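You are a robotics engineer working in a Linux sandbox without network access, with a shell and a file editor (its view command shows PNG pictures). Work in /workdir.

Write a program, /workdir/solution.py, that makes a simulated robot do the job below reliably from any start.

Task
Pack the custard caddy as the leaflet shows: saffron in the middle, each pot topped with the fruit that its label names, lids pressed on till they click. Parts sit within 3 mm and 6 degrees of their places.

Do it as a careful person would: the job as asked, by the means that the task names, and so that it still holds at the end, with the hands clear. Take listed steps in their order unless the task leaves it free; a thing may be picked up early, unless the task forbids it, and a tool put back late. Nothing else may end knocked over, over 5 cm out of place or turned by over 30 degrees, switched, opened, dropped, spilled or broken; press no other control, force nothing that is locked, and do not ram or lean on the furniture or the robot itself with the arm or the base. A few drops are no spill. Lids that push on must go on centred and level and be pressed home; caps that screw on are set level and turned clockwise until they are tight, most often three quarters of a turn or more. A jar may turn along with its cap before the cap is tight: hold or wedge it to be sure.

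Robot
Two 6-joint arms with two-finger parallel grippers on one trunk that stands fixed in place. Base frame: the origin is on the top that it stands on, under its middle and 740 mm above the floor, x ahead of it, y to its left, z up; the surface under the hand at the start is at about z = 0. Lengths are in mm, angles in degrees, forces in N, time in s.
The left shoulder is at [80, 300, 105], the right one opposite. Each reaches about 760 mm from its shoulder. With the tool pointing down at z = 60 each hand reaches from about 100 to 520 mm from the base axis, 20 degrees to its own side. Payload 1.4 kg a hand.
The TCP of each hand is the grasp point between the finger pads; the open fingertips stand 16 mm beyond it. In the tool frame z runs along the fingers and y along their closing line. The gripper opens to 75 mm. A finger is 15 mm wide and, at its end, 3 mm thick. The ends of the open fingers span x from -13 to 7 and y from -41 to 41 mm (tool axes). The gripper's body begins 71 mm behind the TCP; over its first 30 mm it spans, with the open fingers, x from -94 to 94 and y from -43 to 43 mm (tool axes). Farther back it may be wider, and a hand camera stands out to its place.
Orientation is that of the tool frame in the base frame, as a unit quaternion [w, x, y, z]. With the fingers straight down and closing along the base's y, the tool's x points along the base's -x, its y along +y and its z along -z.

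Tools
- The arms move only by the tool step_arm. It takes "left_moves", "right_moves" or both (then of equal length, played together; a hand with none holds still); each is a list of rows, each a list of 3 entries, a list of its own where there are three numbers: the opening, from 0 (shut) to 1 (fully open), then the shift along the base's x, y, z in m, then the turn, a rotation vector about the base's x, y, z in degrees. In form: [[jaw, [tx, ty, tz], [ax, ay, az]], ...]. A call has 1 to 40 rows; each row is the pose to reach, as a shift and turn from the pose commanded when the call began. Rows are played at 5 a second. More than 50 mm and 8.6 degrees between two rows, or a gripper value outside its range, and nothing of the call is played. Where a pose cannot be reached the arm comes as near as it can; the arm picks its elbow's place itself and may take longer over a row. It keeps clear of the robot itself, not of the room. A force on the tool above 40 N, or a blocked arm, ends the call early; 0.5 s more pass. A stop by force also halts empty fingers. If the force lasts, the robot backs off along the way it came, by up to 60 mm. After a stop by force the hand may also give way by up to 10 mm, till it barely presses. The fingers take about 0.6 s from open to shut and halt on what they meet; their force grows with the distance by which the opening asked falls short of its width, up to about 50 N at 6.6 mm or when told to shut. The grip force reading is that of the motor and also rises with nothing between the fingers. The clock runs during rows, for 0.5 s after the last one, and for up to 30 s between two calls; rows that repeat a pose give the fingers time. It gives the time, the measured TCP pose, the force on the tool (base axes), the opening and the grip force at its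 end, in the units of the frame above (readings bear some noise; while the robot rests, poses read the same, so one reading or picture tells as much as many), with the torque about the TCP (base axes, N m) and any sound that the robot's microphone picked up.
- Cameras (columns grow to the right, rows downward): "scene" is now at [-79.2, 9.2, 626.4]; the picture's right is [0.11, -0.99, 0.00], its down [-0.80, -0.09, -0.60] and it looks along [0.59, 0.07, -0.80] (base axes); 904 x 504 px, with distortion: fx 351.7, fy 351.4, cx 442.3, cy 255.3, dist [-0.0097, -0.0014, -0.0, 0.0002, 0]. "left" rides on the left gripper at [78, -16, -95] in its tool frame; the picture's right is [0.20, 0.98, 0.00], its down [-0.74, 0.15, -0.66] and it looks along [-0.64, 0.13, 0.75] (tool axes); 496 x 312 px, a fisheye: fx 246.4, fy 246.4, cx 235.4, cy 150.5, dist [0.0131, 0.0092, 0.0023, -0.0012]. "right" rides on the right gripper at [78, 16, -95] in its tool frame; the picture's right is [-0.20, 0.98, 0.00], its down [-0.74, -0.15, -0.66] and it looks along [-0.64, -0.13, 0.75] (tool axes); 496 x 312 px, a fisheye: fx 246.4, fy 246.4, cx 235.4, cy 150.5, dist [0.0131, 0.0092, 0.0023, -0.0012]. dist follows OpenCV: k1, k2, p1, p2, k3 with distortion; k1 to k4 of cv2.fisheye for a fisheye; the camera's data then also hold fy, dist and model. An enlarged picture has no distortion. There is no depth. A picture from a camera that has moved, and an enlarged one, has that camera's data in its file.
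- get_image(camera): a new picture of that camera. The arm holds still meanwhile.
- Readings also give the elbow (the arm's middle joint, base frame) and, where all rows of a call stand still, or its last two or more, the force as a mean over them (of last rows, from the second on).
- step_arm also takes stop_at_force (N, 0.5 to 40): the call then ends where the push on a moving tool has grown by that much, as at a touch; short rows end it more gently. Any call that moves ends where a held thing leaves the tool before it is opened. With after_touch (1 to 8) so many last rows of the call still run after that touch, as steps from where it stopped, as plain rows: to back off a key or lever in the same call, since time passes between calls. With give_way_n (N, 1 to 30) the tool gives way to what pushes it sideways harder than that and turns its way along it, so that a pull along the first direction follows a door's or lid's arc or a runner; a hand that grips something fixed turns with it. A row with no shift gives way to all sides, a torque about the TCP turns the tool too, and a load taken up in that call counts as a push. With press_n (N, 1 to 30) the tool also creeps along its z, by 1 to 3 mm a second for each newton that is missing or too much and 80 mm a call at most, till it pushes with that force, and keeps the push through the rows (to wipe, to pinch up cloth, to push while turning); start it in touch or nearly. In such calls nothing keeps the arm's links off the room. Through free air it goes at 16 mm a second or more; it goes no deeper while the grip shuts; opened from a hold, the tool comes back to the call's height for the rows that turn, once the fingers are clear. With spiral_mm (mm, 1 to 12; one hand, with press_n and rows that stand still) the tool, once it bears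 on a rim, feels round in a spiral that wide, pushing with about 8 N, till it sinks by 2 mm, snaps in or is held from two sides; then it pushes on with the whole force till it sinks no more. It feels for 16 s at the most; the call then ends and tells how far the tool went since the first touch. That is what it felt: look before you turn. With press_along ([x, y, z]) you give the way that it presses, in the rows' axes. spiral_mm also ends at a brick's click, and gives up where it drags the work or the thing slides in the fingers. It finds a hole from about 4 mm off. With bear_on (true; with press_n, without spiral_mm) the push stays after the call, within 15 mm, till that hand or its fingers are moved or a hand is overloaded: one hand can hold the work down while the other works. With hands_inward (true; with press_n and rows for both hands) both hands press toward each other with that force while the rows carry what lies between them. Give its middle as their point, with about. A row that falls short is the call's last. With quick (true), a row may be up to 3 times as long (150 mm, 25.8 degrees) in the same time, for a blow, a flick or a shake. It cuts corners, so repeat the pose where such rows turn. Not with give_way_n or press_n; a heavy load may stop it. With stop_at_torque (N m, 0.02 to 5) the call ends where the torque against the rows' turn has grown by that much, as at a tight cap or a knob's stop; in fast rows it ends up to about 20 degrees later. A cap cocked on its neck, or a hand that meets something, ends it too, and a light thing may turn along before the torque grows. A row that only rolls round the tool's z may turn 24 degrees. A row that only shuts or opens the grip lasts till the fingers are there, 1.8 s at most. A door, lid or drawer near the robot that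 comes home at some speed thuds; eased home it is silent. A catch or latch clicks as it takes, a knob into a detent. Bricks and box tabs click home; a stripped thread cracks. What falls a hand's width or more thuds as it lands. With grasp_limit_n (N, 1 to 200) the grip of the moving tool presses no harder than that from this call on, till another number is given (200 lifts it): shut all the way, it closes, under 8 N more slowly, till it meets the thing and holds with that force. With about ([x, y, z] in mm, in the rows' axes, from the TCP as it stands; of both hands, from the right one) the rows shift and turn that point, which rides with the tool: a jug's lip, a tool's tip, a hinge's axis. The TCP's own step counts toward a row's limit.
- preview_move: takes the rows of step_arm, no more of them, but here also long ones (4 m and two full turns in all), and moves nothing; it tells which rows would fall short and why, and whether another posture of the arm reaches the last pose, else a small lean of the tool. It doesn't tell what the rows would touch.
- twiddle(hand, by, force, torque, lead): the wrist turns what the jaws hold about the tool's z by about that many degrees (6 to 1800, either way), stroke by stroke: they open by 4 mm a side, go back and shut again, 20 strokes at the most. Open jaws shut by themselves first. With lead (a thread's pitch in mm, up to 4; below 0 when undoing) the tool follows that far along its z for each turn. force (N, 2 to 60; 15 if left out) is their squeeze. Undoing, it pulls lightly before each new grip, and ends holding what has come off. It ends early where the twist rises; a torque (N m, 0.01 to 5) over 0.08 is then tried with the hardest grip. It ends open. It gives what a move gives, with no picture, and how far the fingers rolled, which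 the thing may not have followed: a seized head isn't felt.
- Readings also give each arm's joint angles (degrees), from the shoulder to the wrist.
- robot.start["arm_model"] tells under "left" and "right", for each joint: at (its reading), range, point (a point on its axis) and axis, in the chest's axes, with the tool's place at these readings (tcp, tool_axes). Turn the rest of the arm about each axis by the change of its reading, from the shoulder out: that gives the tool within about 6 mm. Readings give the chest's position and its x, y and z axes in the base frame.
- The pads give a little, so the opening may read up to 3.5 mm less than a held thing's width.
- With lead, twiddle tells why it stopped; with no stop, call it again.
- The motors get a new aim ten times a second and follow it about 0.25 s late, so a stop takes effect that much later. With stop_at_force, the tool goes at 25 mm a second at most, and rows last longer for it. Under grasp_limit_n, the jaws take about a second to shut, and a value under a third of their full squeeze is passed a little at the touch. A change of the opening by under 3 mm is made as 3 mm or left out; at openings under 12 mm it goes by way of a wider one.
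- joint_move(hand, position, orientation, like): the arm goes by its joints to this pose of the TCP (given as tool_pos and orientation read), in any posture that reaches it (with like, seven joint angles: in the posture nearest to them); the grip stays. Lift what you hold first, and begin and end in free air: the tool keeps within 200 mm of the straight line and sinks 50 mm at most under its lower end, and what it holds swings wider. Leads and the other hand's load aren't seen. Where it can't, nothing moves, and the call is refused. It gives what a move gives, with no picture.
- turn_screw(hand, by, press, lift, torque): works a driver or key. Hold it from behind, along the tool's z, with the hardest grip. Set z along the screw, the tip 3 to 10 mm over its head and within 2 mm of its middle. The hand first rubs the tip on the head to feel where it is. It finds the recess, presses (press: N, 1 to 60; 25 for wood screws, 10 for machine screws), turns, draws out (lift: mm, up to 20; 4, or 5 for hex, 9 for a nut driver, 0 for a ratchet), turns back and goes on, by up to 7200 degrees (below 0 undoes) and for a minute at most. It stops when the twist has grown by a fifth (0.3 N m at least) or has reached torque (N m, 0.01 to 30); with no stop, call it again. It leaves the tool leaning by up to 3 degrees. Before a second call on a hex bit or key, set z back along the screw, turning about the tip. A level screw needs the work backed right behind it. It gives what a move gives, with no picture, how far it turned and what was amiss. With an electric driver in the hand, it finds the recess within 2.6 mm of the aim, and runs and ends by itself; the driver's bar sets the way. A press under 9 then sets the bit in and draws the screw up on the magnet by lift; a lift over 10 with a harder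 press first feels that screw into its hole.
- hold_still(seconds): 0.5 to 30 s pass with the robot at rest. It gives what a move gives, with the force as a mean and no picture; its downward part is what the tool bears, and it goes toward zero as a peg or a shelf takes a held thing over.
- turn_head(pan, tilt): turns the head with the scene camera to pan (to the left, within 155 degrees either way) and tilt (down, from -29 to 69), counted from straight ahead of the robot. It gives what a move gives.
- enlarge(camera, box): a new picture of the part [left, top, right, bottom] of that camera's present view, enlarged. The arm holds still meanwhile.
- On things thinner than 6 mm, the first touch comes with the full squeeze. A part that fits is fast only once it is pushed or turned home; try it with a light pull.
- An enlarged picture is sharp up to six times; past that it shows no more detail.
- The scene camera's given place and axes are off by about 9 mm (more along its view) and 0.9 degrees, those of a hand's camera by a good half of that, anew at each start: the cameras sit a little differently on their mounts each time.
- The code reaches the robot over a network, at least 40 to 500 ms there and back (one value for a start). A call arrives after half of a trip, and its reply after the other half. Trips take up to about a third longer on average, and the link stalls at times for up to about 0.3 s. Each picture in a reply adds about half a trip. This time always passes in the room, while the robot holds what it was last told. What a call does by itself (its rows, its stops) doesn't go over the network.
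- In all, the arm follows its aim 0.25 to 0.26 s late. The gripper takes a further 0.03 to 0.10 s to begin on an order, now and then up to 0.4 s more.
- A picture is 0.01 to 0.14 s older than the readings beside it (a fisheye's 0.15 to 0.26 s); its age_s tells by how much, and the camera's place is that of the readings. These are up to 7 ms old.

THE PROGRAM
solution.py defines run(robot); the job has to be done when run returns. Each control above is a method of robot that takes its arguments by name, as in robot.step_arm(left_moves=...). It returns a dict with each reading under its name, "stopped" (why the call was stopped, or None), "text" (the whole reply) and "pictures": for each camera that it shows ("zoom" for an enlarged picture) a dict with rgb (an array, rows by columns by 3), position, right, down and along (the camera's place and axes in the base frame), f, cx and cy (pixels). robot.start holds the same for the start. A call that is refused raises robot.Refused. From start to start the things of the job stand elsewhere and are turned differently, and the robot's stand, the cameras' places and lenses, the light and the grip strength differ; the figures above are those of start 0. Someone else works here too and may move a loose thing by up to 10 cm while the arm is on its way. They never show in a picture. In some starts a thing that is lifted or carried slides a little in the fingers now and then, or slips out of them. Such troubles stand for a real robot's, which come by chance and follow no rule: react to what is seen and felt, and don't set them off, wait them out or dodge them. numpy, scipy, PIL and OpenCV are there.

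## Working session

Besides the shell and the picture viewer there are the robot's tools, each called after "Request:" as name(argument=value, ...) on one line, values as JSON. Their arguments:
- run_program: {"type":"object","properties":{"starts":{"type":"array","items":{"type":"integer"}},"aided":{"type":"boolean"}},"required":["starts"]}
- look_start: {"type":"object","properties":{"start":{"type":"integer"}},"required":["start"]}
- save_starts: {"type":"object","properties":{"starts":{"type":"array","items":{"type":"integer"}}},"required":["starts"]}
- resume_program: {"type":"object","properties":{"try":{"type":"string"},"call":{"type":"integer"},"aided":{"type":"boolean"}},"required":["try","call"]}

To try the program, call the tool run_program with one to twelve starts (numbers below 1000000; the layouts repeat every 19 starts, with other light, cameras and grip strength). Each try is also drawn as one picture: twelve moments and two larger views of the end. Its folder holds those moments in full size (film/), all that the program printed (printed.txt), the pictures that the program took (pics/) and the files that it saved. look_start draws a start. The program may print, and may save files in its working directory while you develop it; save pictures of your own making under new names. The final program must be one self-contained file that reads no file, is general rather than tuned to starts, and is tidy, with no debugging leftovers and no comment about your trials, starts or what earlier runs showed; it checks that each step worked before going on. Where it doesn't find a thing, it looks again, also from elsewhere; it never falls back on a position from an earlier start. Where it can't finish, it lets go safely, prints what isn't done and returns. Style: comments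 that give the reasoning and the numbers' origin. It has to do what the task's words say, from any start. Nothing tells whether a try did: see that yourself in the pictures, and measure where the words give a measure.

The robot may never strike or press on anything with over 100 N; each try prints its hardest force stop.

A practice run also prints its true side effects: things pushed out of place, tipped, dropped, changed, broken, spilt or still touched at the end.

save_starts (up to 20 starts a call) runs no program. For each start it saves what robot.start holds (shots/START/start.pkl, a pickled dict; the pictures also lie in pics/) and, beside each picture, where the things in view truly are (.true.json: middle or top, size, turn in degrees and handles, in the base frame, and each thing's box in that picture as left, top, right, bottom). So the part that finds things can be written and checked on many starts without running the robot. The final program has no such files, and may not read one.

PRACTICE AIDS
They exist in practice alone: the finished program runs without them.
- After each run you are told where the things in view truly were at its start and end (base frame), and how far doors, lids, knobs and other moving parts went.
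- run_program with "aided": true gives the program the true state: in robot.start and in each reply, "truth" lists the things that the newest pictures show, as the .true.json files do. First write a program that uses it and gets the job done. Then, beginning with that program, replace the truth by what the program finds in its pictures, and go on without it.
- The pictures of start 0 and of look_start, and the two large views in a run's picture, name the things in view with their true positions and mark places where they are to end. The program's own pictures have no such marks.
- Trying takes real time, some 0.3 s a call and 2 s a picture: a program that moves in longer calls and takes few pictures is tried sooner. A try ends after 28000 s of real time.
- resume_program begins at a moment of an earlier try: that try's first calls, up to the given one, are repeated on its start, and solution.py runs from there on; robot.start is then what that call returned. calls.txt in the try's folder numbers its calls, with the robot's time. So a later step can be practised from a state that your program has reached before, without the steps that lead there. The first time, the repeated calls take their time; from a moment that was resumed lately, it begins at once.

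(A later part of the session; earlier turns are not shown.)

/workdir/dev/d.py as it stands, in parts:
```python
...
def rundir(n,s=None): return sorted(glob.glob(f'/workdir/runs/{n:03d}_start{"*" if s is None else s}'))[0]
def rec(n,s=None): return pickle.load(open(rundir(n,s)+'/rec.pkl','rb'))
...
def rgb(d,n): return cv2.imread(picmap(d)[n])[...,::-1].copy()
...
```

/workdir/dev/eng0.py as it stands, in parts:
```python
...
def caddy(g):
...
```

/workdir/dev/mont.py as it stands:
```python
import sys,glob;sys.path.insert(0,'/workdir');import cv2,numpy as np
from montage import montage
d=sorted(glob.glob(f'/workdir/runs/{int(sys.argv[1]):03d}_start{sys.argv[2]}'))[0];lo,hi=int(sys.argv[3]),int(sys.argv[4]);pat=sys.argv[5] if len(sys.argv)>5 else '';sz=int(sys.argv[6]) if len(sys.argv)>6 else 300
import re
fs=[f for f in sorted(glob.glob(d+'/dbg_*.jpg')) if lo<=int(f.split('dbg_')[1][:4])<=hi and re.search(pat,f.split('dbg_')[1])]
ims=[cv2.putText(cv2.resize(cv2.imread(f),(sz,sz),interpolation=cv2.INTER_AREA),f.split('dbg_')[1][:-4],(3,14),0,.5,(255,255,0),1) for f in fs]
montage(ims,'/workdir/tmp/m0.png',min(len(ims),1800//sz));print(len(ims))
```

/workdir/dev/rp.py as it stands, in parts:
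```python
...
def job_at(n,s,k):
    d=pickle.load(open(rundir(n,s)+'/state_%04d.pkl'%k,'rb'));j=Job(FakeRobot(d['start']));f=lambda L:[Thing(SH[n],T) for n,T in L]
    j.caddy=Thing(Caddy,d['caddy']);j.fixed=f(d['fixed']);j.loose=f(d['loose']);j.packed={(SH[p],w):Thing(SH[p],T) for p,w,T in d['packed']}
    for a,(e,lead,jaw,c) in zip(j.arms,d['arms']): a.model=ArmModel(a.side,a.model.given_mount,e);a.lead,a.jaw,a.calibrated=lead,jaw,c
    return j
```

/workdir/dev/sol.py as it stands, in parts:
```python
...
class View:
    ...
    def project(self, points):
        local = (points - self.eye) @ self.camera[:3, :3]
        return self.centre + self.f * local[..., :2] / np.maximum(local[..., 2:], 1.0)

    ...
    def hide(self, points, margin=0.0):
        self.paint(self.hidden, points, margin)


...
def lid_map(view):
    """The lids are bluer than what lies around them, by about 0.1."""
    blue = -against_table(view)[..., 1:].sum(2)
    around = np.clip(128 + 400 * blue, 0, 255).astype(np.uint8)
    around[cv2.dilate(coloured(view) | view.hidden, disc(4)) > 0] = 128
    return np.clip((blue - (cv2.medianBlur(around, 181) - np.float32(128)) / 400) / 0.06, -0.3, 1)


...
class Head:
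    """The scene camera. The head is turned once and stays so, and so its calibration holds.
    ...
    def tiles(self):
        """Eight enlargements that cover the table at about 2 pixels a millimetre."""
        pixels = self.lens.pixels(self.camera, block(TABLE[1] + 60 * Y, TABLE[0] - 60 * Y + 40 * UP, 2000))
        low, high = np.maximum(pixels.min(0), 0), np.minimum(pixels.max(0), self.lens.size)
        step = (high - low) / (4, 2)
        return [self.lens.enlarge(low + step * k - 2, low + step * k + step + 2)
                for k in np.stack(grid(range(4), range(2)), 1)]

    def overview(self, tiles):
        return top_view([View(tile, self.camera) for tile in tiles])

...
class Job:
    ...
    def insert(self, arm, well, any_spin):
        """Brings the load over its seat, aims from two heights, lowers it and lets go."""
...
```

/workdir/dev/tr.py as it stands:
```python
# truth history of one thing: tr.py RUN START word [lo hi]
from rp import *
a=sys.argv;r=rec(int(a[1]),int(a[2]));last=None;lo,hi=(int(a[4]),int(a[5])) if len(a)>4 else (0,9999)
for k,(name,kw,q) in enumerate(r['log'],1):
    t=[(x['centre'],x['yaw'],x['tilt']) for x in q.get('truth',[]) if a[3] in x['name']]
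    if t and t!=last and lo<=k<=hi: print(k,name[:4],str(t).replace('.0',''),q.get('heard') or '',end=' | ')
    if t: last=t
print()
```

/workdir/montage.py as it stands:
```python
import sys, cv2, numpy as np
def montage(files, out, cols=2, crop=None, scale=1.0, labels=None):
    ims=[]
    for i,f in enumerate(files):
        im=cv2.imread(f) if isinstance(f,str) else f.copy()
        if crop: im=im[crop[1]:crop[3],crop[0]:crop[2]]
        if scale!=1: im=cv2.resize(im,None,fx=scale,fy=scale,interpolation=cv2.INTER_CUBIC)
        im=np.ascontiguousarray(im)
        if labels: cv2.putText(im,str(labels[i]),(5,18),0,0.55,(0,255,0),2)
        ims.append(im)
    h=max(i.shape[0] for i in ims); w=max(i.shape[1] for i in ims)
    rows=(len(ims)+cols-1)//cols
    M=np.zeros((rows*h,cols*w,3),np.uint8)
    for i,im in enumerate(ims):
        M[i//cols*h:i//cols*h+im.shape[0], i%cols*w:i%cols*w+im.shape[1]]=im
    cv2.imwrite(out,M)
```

```bash
cd /workdir/runs && c(){ awk -v a=$2 -v b=$3 '$1>=a && $1<=b' 031_start$1/trace.txt | grep -v " caddy caddy\|survey" | sed 's/\. / /g; s/\.\]/]/g; s/  */ /g' | cut -c1-${4:-150}; }; c 211 296 402 175; cd ../dev; python3 tr.py 31 211 banana 300 402 | sed 's/step //g; s/[()]//g' | cut -c1-1600
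```

```text
296 fallen banana [-4 36 39] t1 0.80 0.93 0.92 TRUE [-8 40 37] t0
296 search ban[371,-15,39]
296 plan banana banana cost 15.8 right final (True, True, 4) lean 22 at [371 -15 39]
299 inspect banana sc 0.73 sh 1.00 d [ 0.6 -0.1 -0 ] [ 0.7 -0 0 ] tilt 1
302 inspect banana sc 0.82 sh 1.00 d [-0.3 -1.4 -0.1] [0.4 0.7 0 ] tilt 1
310 inspect banana sc 0.77 sh 1.00 d [-0.4 -1.1 -0.1] [-0.5 0.3 0 ] tilt 1
310 before grip [0.6 2.2 0.5] [ 0.7 -0.4 0.2] F [0.4, 1.1, 1.4] w 34.6 
311 gripped w 22.1 f 6.4
313 in hand banana sc 0.84 sh 0.69 d [-0 0.3 0.2] [-1 0.1 -0 ] tilt 0 (0.84 0.85)
315 in hand banana sc 0.81 sh 0.69 d [0.1 0.4 0.2] [-0.9 0.6 0 ] tilt 0 (0.81 0.81)
318 in hand banana sc 0.80 sh 0.69 d [0.1 0.4 0.2] [-1 0.5 -0 ] tilt 0 (0.80 0.80)
330 down [0.2 0.4 0.6] [ 0.2 0.1 -0 ] F [-1.9, -1.4, 0.0] w 22.1 1.5 
333 placed banana sc 0.66 sh 1.00 d [2 1.5 0 ] [-0.1 -0.8 -0 ] tilt 1 (0.66 0.63) TRUE tilt 0 z [55.0, 71.0] local [49 51.7 63 ] yaw 176 seen [48.6 52.1 63.2] yaw -30
337 placed banana sc 0.67 sh 1.00 d [ 1.9 1.1 -0 ] [-0.9 0.1 -0 ] tilt 1 (0.67 0.70) TRUE tilt 0 z [55.0, 71.0] local [49 51.7 63 ] yaw 176 seen [49 51.9 63.2] yaw -30
337 plan banana banana cost 11.8 right final (True, True, 2) lean 22 at [389 -68 64]
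339 inspect banana sc 0.57 sh 1.00 d [ 0.1 0.4 -0 ] [-0.1 0.5 -0 ] tilt 1
342 inspect banana sc 0.70 sh 1.00 d [0.2 0.2 0 ] [ 0.7 -1.1 0 ] tilt 1
348 inspect banana sc 0.79 sh 1.00 d [ 0.6 -0 0 ] [0.1 0.1 0 ] tilt 0
348 before grip [-0.2 0.2 -0.2] [-0 0.1 -0 ] F [-1.6, -1.5, -2.9] w 37.2 
349 gripped w 21.8 f 7.1
350 TROUBLE the fingers missed the banana
361 plan banana banana cost 11.5 right final (True, True, 2) lean 22 at [391 -67 63]
363 inspect banana sc 0.49 sh 1.00 d [-1.3 1.1 -0 ] [-0.1 -0.3 -0 ] tilt 1
365 inspect banana sc 0.65 sh 1.00 d [ 0.2 -0.3 -0 ] [-0.7 -0.4 -0 ] tilt 1
368 placed banana sc 0.64 sh 1.00 d [1.4 2.7 0 ] [ 0.2 0.2 -0 ] tilt 0 (0.64 0.66) TRUE tilt 0 z [55.0, 71.0] local [48 51.7 63 ] yaw 175 seen [47.4 51.5 63.2] yaw -30
371 inspect banana sc 0.75 sh 1.00 d [ 0.2 -0.1 -0 ] [-0.6 -1 -0 ] tilt 1
376 inspect banana sc 0.76 sh 1.00 d [-1.6 0.7 -0.1] [-1.2 0.1 -0 ] tilt 1
376 before grip [ 1.2 -0.7 1.9] [ 1.3 -0.1 -0 ] F [0.8, -0.1, 0.5] w 37.0 
377 gripped w 17.2 f 0.5
378 TROUBLE the fingers missed the banana
389 plan banana banana cost 12.2 right final (True, True, 2) lean 22 at [388 -65 63]
391 inspect banana sc 0.69 sh 1.00 d [ 8.2 -0.8 -0 ] [ 0.2 -0.5 0 ] tilt 2
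394 inspect banana sc 0.68 sh 1.00 d [ 0.9 -1.6 -0.2] [-0.7 -0.4 -0 ] tilt 2
398 inspect banana sc 0.72 sh 1.00 d [-0.7 -0.5 -0.1] [ 0.3 0.4 -0 ] tilt 2
398 before grip [-0.8 1.6 0.1] [-0.6 -0.5 0 ] F [1.0, 0.4, 0.8] w 48.9 
399 gripped w 27.9 f 3.1
400 slip banana at [396 -67 105]: None
400 TROUBLE the banana slipped out of the fingers
311 [[374, -12, 37], 117, 0]  | 312 [[374, -12, 80], 117, 0]  | 314 [[387, -64, 84], 87, 0]  | 317 [[389, -67, 73], 86, 0]  | 320 [[388, -68, 63], 86, 0]  | 322 [[392, -65, 63], 87, 1]  | 323 [[392, -66, 63], 87, 1]  | 324 [[391, -66, 63], 87, 1]  | 326 [[391, -66, 63], 87, 0]  | 328 [[391, -65, 63], 86, 0]  | 329 [[390, -65, 63], 87, 1]  | 331 [[390, -65, 63], 87, 0]  | 345 [[390, -64, 63], 86, 0]  | 377 [[394, -65, 63], 88, 0]  | 378 [[397, -66, 63], 88, 0]  | 399 [[397, -65, 63], 88, 1]  | 400 [[395, -65, 63], 94, 0]  | 
```

```bash
cd /workdir/dev && cat > slips.py <<'EOF'
# natural slips in all runs: where the tool was, how far from the grip
from rp import *
np.set_printoptions(precision=0,suppress=True,linewidth=200)
for f in sorted(glob.glob('/workdir/runs/0[2-9]*/rec.pkl')):
    if int(f.split('/')[-2][:3])<int(sys.argv[1]): continue
    try: r=pickle.load(open(f,'rb'))
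    except Exception: continue
    grip=None;tr=None
    for k,(name,kw,q) in enumerate(r['log'],1):
        if name!='step_arm': continue
        side='left' if 'left_moves' in kw else 'right'
        if 'grasp_limit_n' in kw: grip=(k,np.array(q[side+'_tool_pos']),q[side+'_gripper_width'],q['t'])
        if 'left the tool' in str(q['stopped']):
            p=np.array(q[side+'_tool_pos']);a={(x['name'],tuple(x['centre'])):x['tilt'] for x in q.get('truth') or []}
            b={(x['name'],tuple(x['centre'])) for x in tr or []}
            print(f.split('/')[-2],k,'calls after grip',k-grip[0],'w',grip[2],'dt %.1f'%(q['t']-grip[3]),'from',grip[1],'moved',p-grip[1],q['stopped'][:18],'of',len(kw[side+'_moves']),q.get('heard'),[(n[0],n[1],t) for n,t in a.items() if n not in b][:1])
        tr=q.get('truth') or tr
EOF
python3 slips.py 20
```

```text
030_start14 167 calls after grip 1 w 55.4 dt 2.9 from [524. 277.  40.] moved [-1. -0. 39.] stopped in row 8 ( of 8 None [('custard pot', (522.0, 277.0, 27.0), 0)]
030_start24 95 calls after grip 3 w 55.4 dt 5.4 from [318. 223.  48.] moved [  74. -133.   63.] stopped in row 9 ( of 19 None [('custard pot', (435.0, 106.0, 38.0), 90)]
030_start28 115 calls after grip 1 w 55.4 dt 2.8 from [413. 264.  46.] moved [ 2. -1. 40.] stopped in row 7 ( of 8 None [('custard pot', (414.0, 264.0, 37.0), 0)]
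031_start205 372 calls after grip 1 w 23.2 dt 2.4 from [378. -64.  82.] moved [ 1. -1. 31.] stopped in row 5 ( of 8 None [('banana slice', (383.0, -66.0, 63.0), 0)]
031_start211 377 calls after grip 0 w 17.2 dt 0.0 from [388. -61.  92.] moved [0. 0. 0.] stopped in row 4 ( of 4 None [('banana slice', (394.0, -65.0, 63.0), 0)]
031_start212 96 calls after grip 0 w 0.0 dt 0.0 from [396.  48.  67.] moved [0. 0. 0.] stopped in row 4 ( of 4 None [('saffron tin', (416.0, 64.0, 29.0), 90)]
```

```bash
cd /workdir/runs && grep -l "left the tool" */calls.txt */printed.txt 2>/dev/null | head -20; for s in 1 8; do grep -B3 "slipped" 027_start$s/trace.txt | cut -c1-140 | head -14; done; grep -h "in hand" 029_*/trace.txt 030_*/trace.txt | awk '{gsub(/[()]/,""); if ($(NF)-$(NF-1)>0.1) print}' | cut -c1-130
```

```text
155 in hand pot sc 0.64 sh 0.81 d [-0.2 -0.1 -5.6] [-1.6  1.4  0. ] tilt 3 0.42 0.64
359 in hand grape sc 0.72 sh 0.60 d [1.7 3.4 2.3] [ 0.  -0.   2.4] tilt 1 0.33 0.72
433 in hand strawberry sc 0.72 sh 0.69 d [-0.1 -1.1  2. ] [  0.  -0. -16.] tilt 0 0.60 0.72
392 in hand lid sc 0.67 sh 0.89 d [-1.  -0.8 -3.6] [ 2.5 -2.3 -0. ] tilt 1 0.38 0.67
289 in hand apple sc 0.84 sh 0.81 d [-0.5 -5.2 -3.3] [ 0.2  2.5 -0.2] tilt 4 0.69 0.84
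175 in hand pot sc 0.46 sh 0.74 d [ 0.3 -0.1  0.3] [ 2.   5.  -0.2] tilt 4 0.46 0.56
430 in hand lid sc 0.61 sh 0.90 d [-1.4 -0.9 -4.5] [ 2.5 -3.2 -0. ] tilt 4 0.35 0.61
68 in hand tin sc 0.77 sh 0.70 d [ 0.9 -0.6 -6.1] [ 2.7 -4.9  1. ] tilt 15 0.33 0.77
373 in hand grape sc 0.92 sh 0.58 d [1.7 0.3 0.3] [ 0.   0.  -0.2] tilt 1 0.78 0.92
```

```bash
cd /workdir/runs && for d in 029_* 030_* 031_*; do awk -v d=$d '/ gripped /{n=0;g=$1} / in hand /{n++; l=$0; gsub(/[()]/,""); if ($(NF)-$(NF-1)>0.1) print d, "look",n, "+"$1-g, substr(l,1,95)}' $d/trace.txt; done | sed 's/  */ /g; s/in hand//'; cat 027_start1/printed.txt 027_start8/printed.txt | head; grep -h -B2 TROUBLE 027_start[18]/trace.txt | cut -c1-120 | head -24
```

```text
029_start10 look 2 +7 155  pot sc 0.64 sh 0.81 d [-0.2 -0.1 -5.6] [-1.6 1.4 0. ] tilt 3 (0.42 0.64)
029_start5 look 1 +2 359  grape sc 0.72 sh 0.60 d [1.7 3.4 2.3] [ 0. -0. 2.4] tilt 1 (0.33 0.72)
029_start5 look 1 +2 433  strawberry sc 0.72 sh 0.69 d [-0.1 -1.1 2. ] [ 0. -0. -16.] tilt 0 (0.60 0.72)
030_start12 look 2 +5 392  lid sc 0.67 sh 0.89 d [-1. -0.8 -3.6] [ 2.5 -2.3 -0. ] tilt 1 (0.38 0.67)
030_start18 look 2 +4 289  apple sc 0.84 sh 0.81 d [-0.5 -5.2 -3.3] [ 0.2 2.5 -0.2] tilt 4 (0.69 0.84)
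030_start24 look 2 +4 175  pot sc 0.46 sh 0.74 d [ 0.3 -0.1 0.3] [ 2. 5. -0.2] tilt 4 (0.46 0.56)
030_start24 look 2 +6 430  lid sc 0.61 sh 0.90 d [-1.4 -0.9 -4.5] [ 2.5 -3.2 -0. ] tilt 4 (0.35 0.61)
030_start28 look 1 +2 68  tin sc 0.77 sh 0.70 d [ 0.9 -0.6 -6.1] [ 2.7 -4.9 1. ] tilt 15 (0.33 0.77)
030_start28 look 1 +2 373  grape sc 0.92 sh 0.58 d [1.7 0.3 0.3] [ 0. 0. -0.2] tilt 1 (0.78 0.92)
031_start204 look 1 +2 391  pot sc 0.42 sh 0.87 d [ -1.4 2.3 -11.3] [-20. -1.8 3.8] tilt 20 (0.11 0.42)
031_start205 look 3 +8 330  banana sc 0.66 sh 0.60 d [-2.3 1.6 0.9] [ 0.2 5.5 -0.1] tilt 5 (0.49 0.66)
031_start209 look 1 +2 382  strawberry sc 0.71 sh 0.69 d [-0.5 -2.3 -3.2] [-0.1 0.1 10.8] tilt 1 (0.57 0.71)
031_start211 look 3 +7 488  banana sc 0.62 sh 0.64 d [2.6 1.5 2.5] [ 3.4 -7.8 0. ] tilt 7 (0.39 0.62)
031_start212 look 1 +2 124  tin sc 0.66 sh 0.67 d [ 5.8 5.3 -12.7] [ 1.5 -1.9 -2. ] tilt 88 (0.41 0.66)
Starting afresh: the tin isn't where it was.
Starting afresh: the pot isn't where it was.
Starting afresh: the pot isn't in its place.
Starting afresh: the pot doesn't sit in the fingers as it should.
Starting afresh: the caddy isn't where it was.
Starting afresh: the pot isn't where it was.
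calls 268 real 449 cpu 107
Starting afresh: the pot can't be put there from this grip.
Starting afresh: the fingers missed the banana.
Starting afresh: the banana isn't where it was.
59 inspect tin sc 0.41 sh 1.00 d [-0.9  1.   1.6] [ 0.6 -0.4 -0. ] tilt 1
61 inspect tin sc 0.00 sh 1.00 d [ 0.4 -0.3  0.1] [-0. -0. -0.] tilt 1
61 TROUBLE the tin isn't where it was
--
106 inspect pot sc 0.42 sh 1.00 d [ 2.9 -1.2 -1.7] [-10.   -7.4  -2.4] tilt 24
109 inspect pot sc 0.36 sh 1.00 d [-3.   1.5  1.6] [7.  5.3 1.9] tilt 17
109 TROUBLE the pot isn't where it was
--
173 caddy caddy sc 0.80 sh 0.65 d [-0.  -0.1 -0.2] [ 0.  -0.1 -0. ] tilt 0
174 placed pot sc 0.36 sh 1.00 d [ 1.   0.3 -0.4] [-0.5 -0.4 -0. ] tilt 1 (0.36 0.40) TRUE tilt 0 z [11.0, 64.0] local [
174 TROUBLE the pot isn't in its place
--
207 down [ 16.9 -39.1  26.1] [-9.9 -5.1 -1.1] F [3.8, -8.0, 3.6] w 55.5   
209 in hand pot sc 0.20 sh 0.74 d [-1.2 -3.   9.8] [-2.6 -0.2 -0.1] tilt 13 (0.09 0.20)
209 TROUBLE the pot doesn't sit in the fingers as it should
--
252 down [-1.2  1.9  4.5] [0.1 0.1 0.1] F [0.9, -0.6, 0.3] w 54.8   
255 caddy caddy sc 0.10 sh 0.67 d [0.8 1.5 3.2] [ 0.3 -0.6 -0.3] tilt 0
255 TROUBLE the caddy isn't where it was
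--
266 plan pot apple cost 3.7 right final (True, True, 0) lean 8 at [225. -95.  41.]
268 inspect pot sc 0.33 sh 1.00 d [-2.2  4.2  0.1] [-1.6 -0.1 -0. ] tilt 1
268 TROUBLE the pot isn't where it was
--
```

```bash
cd /workdir/runs && c(){ awk -v a=$2 -v b=$3 '$1>=a && $1<=b' 031_start$1/trace.txt | grep -v " caddy caddy" | sed 's/\. / /g; s/\.\]/]/g; s/  */ /g' | cut -c1-${4:-150}; }; c 203 60 280 130 | grep -v "in hand\|above\|down\|before\|gripped"; cd ../dev; python3 tr.py 31 203 tin 50 110 | sed 's/step //g; s/[()]//g' | cut -c1-600
```

```text
62 inspect tin sc 0.54 sh 1.00 d [ 1.9 0.7 -0.4] [ 0.2 -0.6 -0.4] tilt 90
64 inspect tin sc 0.77 sh 1.00 d [-0.9 0.3 0.3] [-0 0.1 0.4] tilt 90
68 inspect tin sc 0.76 sh 1.00 d [-1 -0.7 0.4] [ 0 -0.2 -0.1] tilt 90
76 plan tin middle cost 3.1 left final (True, True, 0) lean 8 at [180 135 19]
78 inspect tin sc 0.07 sh 1.00 d [1.9 4.1 0.9] [-0 0.1 0 ] tilt 0
78 TROUBLE the tin isn't where it was
89 survey cad[327,39,14] pot[316,302,37] pot[398,306,37] pot[322,467,27] pot[220,339,32] ban[447,374,18] str[193,-200,15] app[181,
89 plan tin middle cost 3.0 left final (True, True, 0) lean 8 at [187 147 19]
91 inspect tin sc 0.47 sh 1.00 d [0.5 0 0.8] [ 0.8 -0.8 -0 ] tilt 1
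93 inspect tin sc 0.68 sh 1.00 d [-0.5 -0.5 -0.1] [-0.1 -1 -0 ] tilt 1
98 inspect tin sc 0.07 sh 1.00 d [-1.4 1.7 1.6] [ 0 -0.7 -0 ] tilt 2
99 inspect tin sc 0.10 sh 0.90 d [-2.5 5.5 1.7] [ 0 -0.6 -0 ] tilt 2
99 TROUBLE the tin isn't where it was
110 survey cad[327,39,14] pot[316,302,37] pot[398,306,37] pot[322,467,27] pot[220,339,32] ban[447,374,18] app[181,-128,11] gra[470
110 plan tin middle cost 3.0 left final (True, True, 0) lean 8 at [184 80 19]
112 inspect tin sc 0.48 sh 1.00 d [ 0.1 -0.5 1.3] [ 0 -1 -0] tilt 0
114 inspect tin sc 0.69 sh 1.00 d [-0.4 0 0.1] [ 0.4 -0.8 -0 ] tilt 1
118 inspect tin sc 0.71 sh 1.00 d [ 0.6 0.6 -0.2] [-0.4 -0 -0 ] tilt 1
133 placed tin sc 0.75 sh 1.00 d [-0.6 0.2 0.4] [-0.7 -0.5 0 ] tilt 1 (0.75 0.77) TRUE tilt 0 z [11.0, 50.0] local [ 0.8 -0.4 31 ]
133 plan pot banana cost 3.9 left final (True, True, 0) lean 15 at [398 306 37]
135 inspect pot sc 0.60 sh 1.00 d [ 0.4 0.2 -0.4] [ 0 -0.9 -0 ] tilt 0
137 inspect pot sc 0.65 sh 1.00 d [-0.2 -1.3 0.3] [0.1 0.1 0 ] tilt 0
142 inspect pot sc 0.70 sh 0.96 d [-0.4 0.9 -1.3] [-0 0.7 0 ] tilt 1
147 DROP pot [-76 79 78]
147 slip pot at [415 106 78]: None
147 TROUBLE the pot slipped out of the fingers
158 survey cad[327,39,14] pot[316,460,36] pot[316,302,37] pot[220,339,32] pot[440,113,27] ban[447,374,18] app[181,-128,11] gra[470
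158 plan pot banana cost 4.7 left final (True, True, 0) lean 15 at [440 113 27]
160 inspect pot sc 0.71 sh 1.00 d [-10 1.1 0.1] [ 0.5 -0.5 0 ] tilt 0
163 inspect pot sc 0.17 sh 1.00 d [0.4 2.1 0.1] [-0.2 0.3 -0 ] tilt 0
164 inspect pot sc 0.29 sh 1.00 d [1.3 8 0.3] [-0.1 -0.1 -0 ] tilt 1
164 TROUBLE the pot isn't where it was
175 survey cad[327,39,14] pot[322,468,27] pot[316,302,37] pot[220,339,32] pot[441,113,27] ban[447,374,18] gra[469,-127,11] str[193
175 plan pot banana cost 3.9 left final (True, True, 0) lean 15 at [316 302 37]
177 inspect pot sc 0.64 sh 1.00 d [ 0.3 0.4 -0.1] [ 0.7 -0.3 -0 ] tilt 1
179 inspect pot sc 0.62 sh 1.00 d [-0.3 0.1 0 ] [ 0 -0 0] tilt 1
183 inspect pot sc 0.65 sh 0.95 d [-0.1 0.5 0.4] [-0.3 0.3 0 ] tilt 0
200 placed pot sc 0.74 sh 1.00 d [-0.3 -0.4 -0.2] [-0.2 -0.3 0 ] tilt 0 (0.74 0.74) TRUE tilt 0 z [11.0, 64.0] local [50.9 49.1 38
200 plan pot apple cost 3.7 left final (True, True, 0) lean 7 at [322 468 27]
202 inspect pot sc 0.66 sh 1.00 d [-1.6 1.3 1 ] [ 1.2 0.2 -0 ] tilt 1
204 inspect pot sc 0.73 sh 1.00 d [ 0.7 -0 0.6] [ 0.1 -0.2 -0 ] tilt 1
208 inspect pot sc 0.64 sh 1.00 d [-0.2 -0.3 0.2] [-0 -0.1 -0 ] tilt 1
231 placed pot sc 0.74 sh 1.00 d [-0.8 -0.2 0.8] [ 0.2 -0.2 -0 ] tilt 0 (0.74 0.74) TRUE tilt 0 z [11.0, 64.0] local [-49.7 49.6 3
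231 plan pot grape cost 4.5 left final (True, True, 0) lean 0 at [220 339 32]
233 inspect pot sc 0.64 sh 1.00 d [0.3 0.5 0.5] [ 0.3 -1.6 0 ] tilt 13
235 inspect pot sc 0.71 sh 1.00 d [-0.1 -0.6 0.2] [ 0.2 -0.2 0 ] tilt 14
238 inspect pot sc 0.67 sh 0.95 d [-0.1 0.4 -0.1] [0 0.1 0 ] tilt 14
255 placed pot sc 0.73 sh 1.00 d [-0.8 0.1 -0.1] [ 0 0 -0] tilt 0 (0.73 0.74) TRUE tilt 0 z [11.0, 64.0] local [ 50.3 -50.5 38 ] y
255 plan pot strawberry cost 4.2 left final (True, True, 0) lean 15 at [441 113 27]
257 inspect pot sc 0.09 sh 1.00 d [-2.7 -7.6 -0.7] [ 0.7 -0.1 0 ] tilt 2
257 TROUBLE the pot isn't where it was
268 survey cad[327,39,14] ban[447,374,18] app[181,-128,11] gra[470,-127,11] str[193,-199,15] lem[371,217,20] lid[464,-417,27] lid[
271 fallen pot [-48 -57 56] t5 0.83 1.00 0.43 TRUE [53 59 39] t0 [ 54 -41 39] t0
271 search pot[278,93,56]
271 plan pot strawberry cost 3.2 left final (True, True, 0) lean 0 at [278 93 56]
273 inspect pot sc 0.54 sh 1.00 d [ 2 -7.9 -0.6] [ 9.6 -4.3 0.9] tilt 12
276 inspect pot sc 0.29 sh 1.00 d [-0.4 -0.3 -0.3] [ 5.2 -5.4 0.1] tilt 20
277 inspect pot sc 0.38 sh 1.00 d [-2.8 1.9 -0.5] [ 4.5 -11.4 -0.6] tilt 25
277 TROUBLE the pot isn't where it was
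69 [[219, 225, 18], -81, 90]  | 70 [[218, 225, 55], -77, 87]  | 72 [[177, 143, 68], 23, 35]  | 73 [[184, 129, 47], 35, 22]  | 74 [[185, 128, 24], 35, 22]  | 75 [[193, 140, 20], 35, 0]  | 92 [[193, 135, 20], 35, 0]  | 93 enla [[192, 93, 20], 35, 0]  | 94 [[191, 73, 20], 35, 0]  | 
```

```bash
cd /workdir/dev; cat > tr2.py <<'EOF'
# moves of things of a kind: tr2.py RUN START word lo hi
from rp import *
a=sys.argv;r=rec(int(a[1]),int(a[2]));last=set();lo,hi=int(a[4]),int(a[5])
for k,(name,kw,q) in enumerate(r['log'],1):
    t={(tuple(int(v) for v in x['centre']),int(x['tilt'])) for x in q.get('truth',[]) if a[3] in x['name']}
    if t-last and lo<=k<=hi: print(k,' '.join('%d,%d,%d t%d'%(*c,tl) for c,tl in t-last),q.get('heard') or '',end=' | ')
    last|=t
print()
EOF
python3 tr2.py 31 203 "custard pot" 144 178;  python3 tr2.py 31 203 "custard pot" 256 270; python3 tr2.py 31 207 "dome lid" 458 520; python3 tr2.py 31 209 "dome lid" 540 600; python3 tr2.py 31 208 "dome lid" 530 600;  python3 mont.py 31 203 160 258 inspect_pot 300 >/dev/null; ls ../runs/031_start203/dbg_0{160,163,164,257}*; python3 - <<'EOF'
import sys;sys.path.insert(0,'/workdir')
from montage import montage
import glob
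fs=[glob.glob('/workdir/runs/031_start%d/dbg_%04d*'%(s,k))[-1] for s,k in ((203,160),(203,163),(203,257),(203,271),(204,168),(206,153),(210,108),(212,83))]
montage(fs,'/workdir/tmp/m0.png',4,None,0.7)
EOF
```

```text
144 399,301,75 t1  | 146 422,103,78 t1  | 147 420,104,56 t0  | 

459 365,-115,146 t2  | 460 290,28,136 t1  | 461 213,-2,58 t90  | 462 179,-85,29 t112  | 516 369,-271,72 t0  | 518 307,7,137 t0  | 519 270,47,119 t0  | 
540 346,-267,72 t0  | 542 411,-83,118 t1  | 543 397,-205,40 t106  | 544 393,-200,39 t112  | 
531 235,-309,32 t0  | 532 236,-309,72 t0  | 534 303,14,121 t0  | 535 348,7,58 t90  | 536 348,5,58 t90  | 593 299,115,79 t0  | 
../runs/031_start203/dbg_0160_inspect_pot.jpg
../runs/031_start203/dbg_0163_inspect_pot.jpg
../runs/031_start203/dbg_0164_inspect_pot.jpg
../runs/031_start203/dbg_0257_inspect_pot.jpg
```

View /workdir/tmp/m0.png

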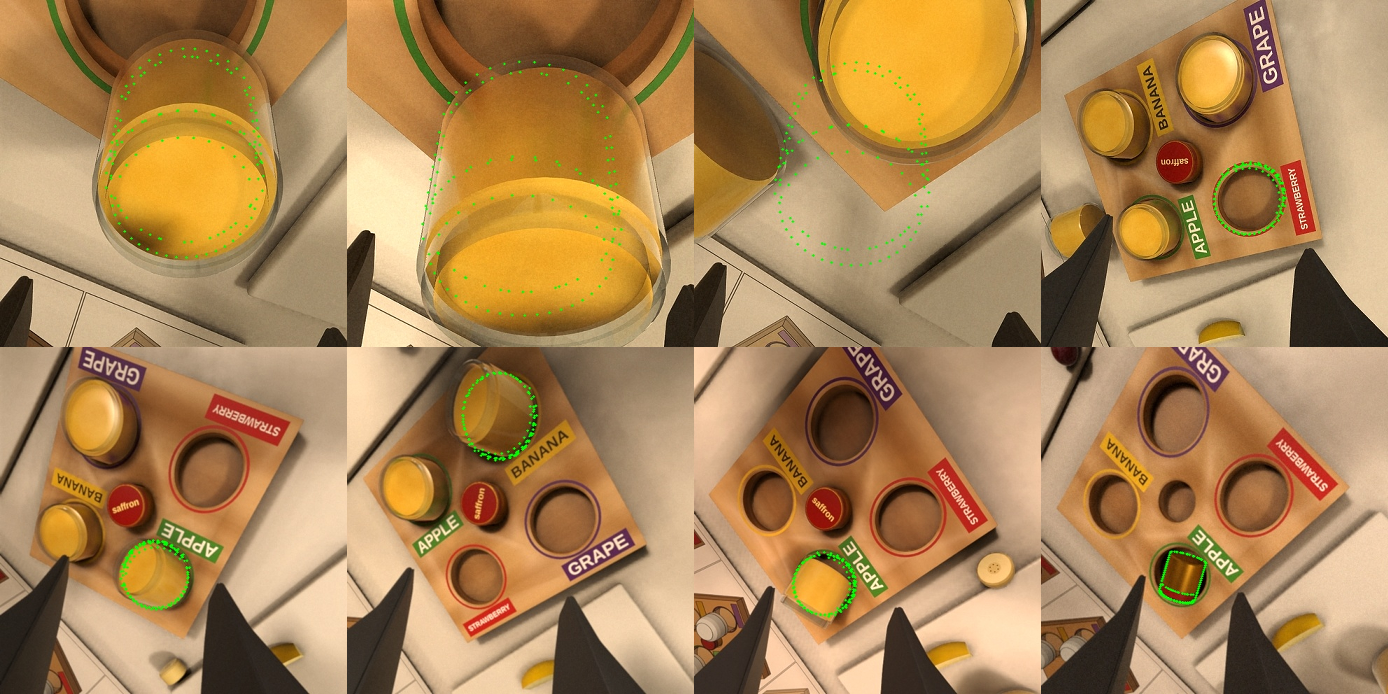

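```bash
cd /workdir/dev && cat > sv4.py <<'EOF'
from rp import *
def scene_job(n,s,k):
    """job whose head replays the survey that ended at call k"""
    d=rundir(n,s);r=rec(n,s);ks=min(int(f[-8:-4]) for f in glob.glob(d+'/state_*.pkl') if int(f[-8:-4])>=k);j=job_at(n,s,ks)
    def pic(k): return dict(r['log'][k-1][2]['pictures']['zoom'],rgb=rgb(d,k))
    H=Head.__new__(Head);H.camera=pickle.load(open(d+'/state_%04d.pkl'%ks,'rb'))['head'];H.calibrated=True
    class L:
        def picture(s,*a): return pic(k)
    H.lens=L();H.tiles=lambda:[pic(i) for i in range(k-8,k)];j.head=H
    return j,r['log'][k-2][2].get('truth')
if __name__=='__main__':
    ims=[]
    for s,k,c in ((209,554,(393,-200)),(207,472,(179,-85)),(208,546,(348,5))):
        j,_=scene_job(31,s,k);v=j.head.overview(j.head.tiles());v.hide(j.caddy.cloud,2);m=lid_map(v)
        u,w=v.project(np.array([*c,30.])).astype(int);sl=np.s_[max(w-150,0):w+150,u-150:u+150]
        sm=cv2.GaussianBlur(m*(v.hidden==0),(0,0),22);print(sm[w-30:w+30,u-30:u+30].max())
        a=np.vstack([cv2.resize(v.rgb[sl][...,::-1],(360,360)),cv2.resize(np.dstack([np.clip(m[sl]*200+50,0,255).astype(np.uint8)]*3),(360,360))]);ims.append(a)
    cv2.imwrite('../tmp/m0.png',np.hstack(ims))
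EOF
grep survey ../runs/031_start20[789]/trace.txt | awk '{print $1}' | tr '\n' ' ' | sed 's#../runs/031_start##g; s#/trace.txt##g'; python3 sv4.py
```

```text
207:15 207:84 207:278 207:472 207:503 207:587 207:596 207:605 207:614 208:15 208:194 208:379 208:546 208:563 208:580 208:603 208:625 208:642 209:15 209:163 209:216 209:317 209:554 209:571 209:590 209:607 209:662 0.7075018
0.68939507
0.0
```

```bash
cd /workdir && wc -l src/*.py && cat build.sh
```

```text
     8 src/00_head.py
    99 src/10_geometry.py
   136 src/20_kinematics.py
   297 src/30_edges.py
    68 src/35_solids.py
   260 src/40_shapes.py
   206 src/50_robot.py
    92 src/60_room.py
   279 src/70_survey.py
   198 src/80_plan.py
   581 src/90_job.py
  2224 total
#!/bin/bash
# ./build.sh [extra files]: solution.py = src/*.py + extras ; also dev/sol.py (no extras) for offline use
cd /workdir; cat src/*.py > dev/sol.py; cat dev/sol.py "$@" > solution.py; python3 -m py_compile solution.py
```

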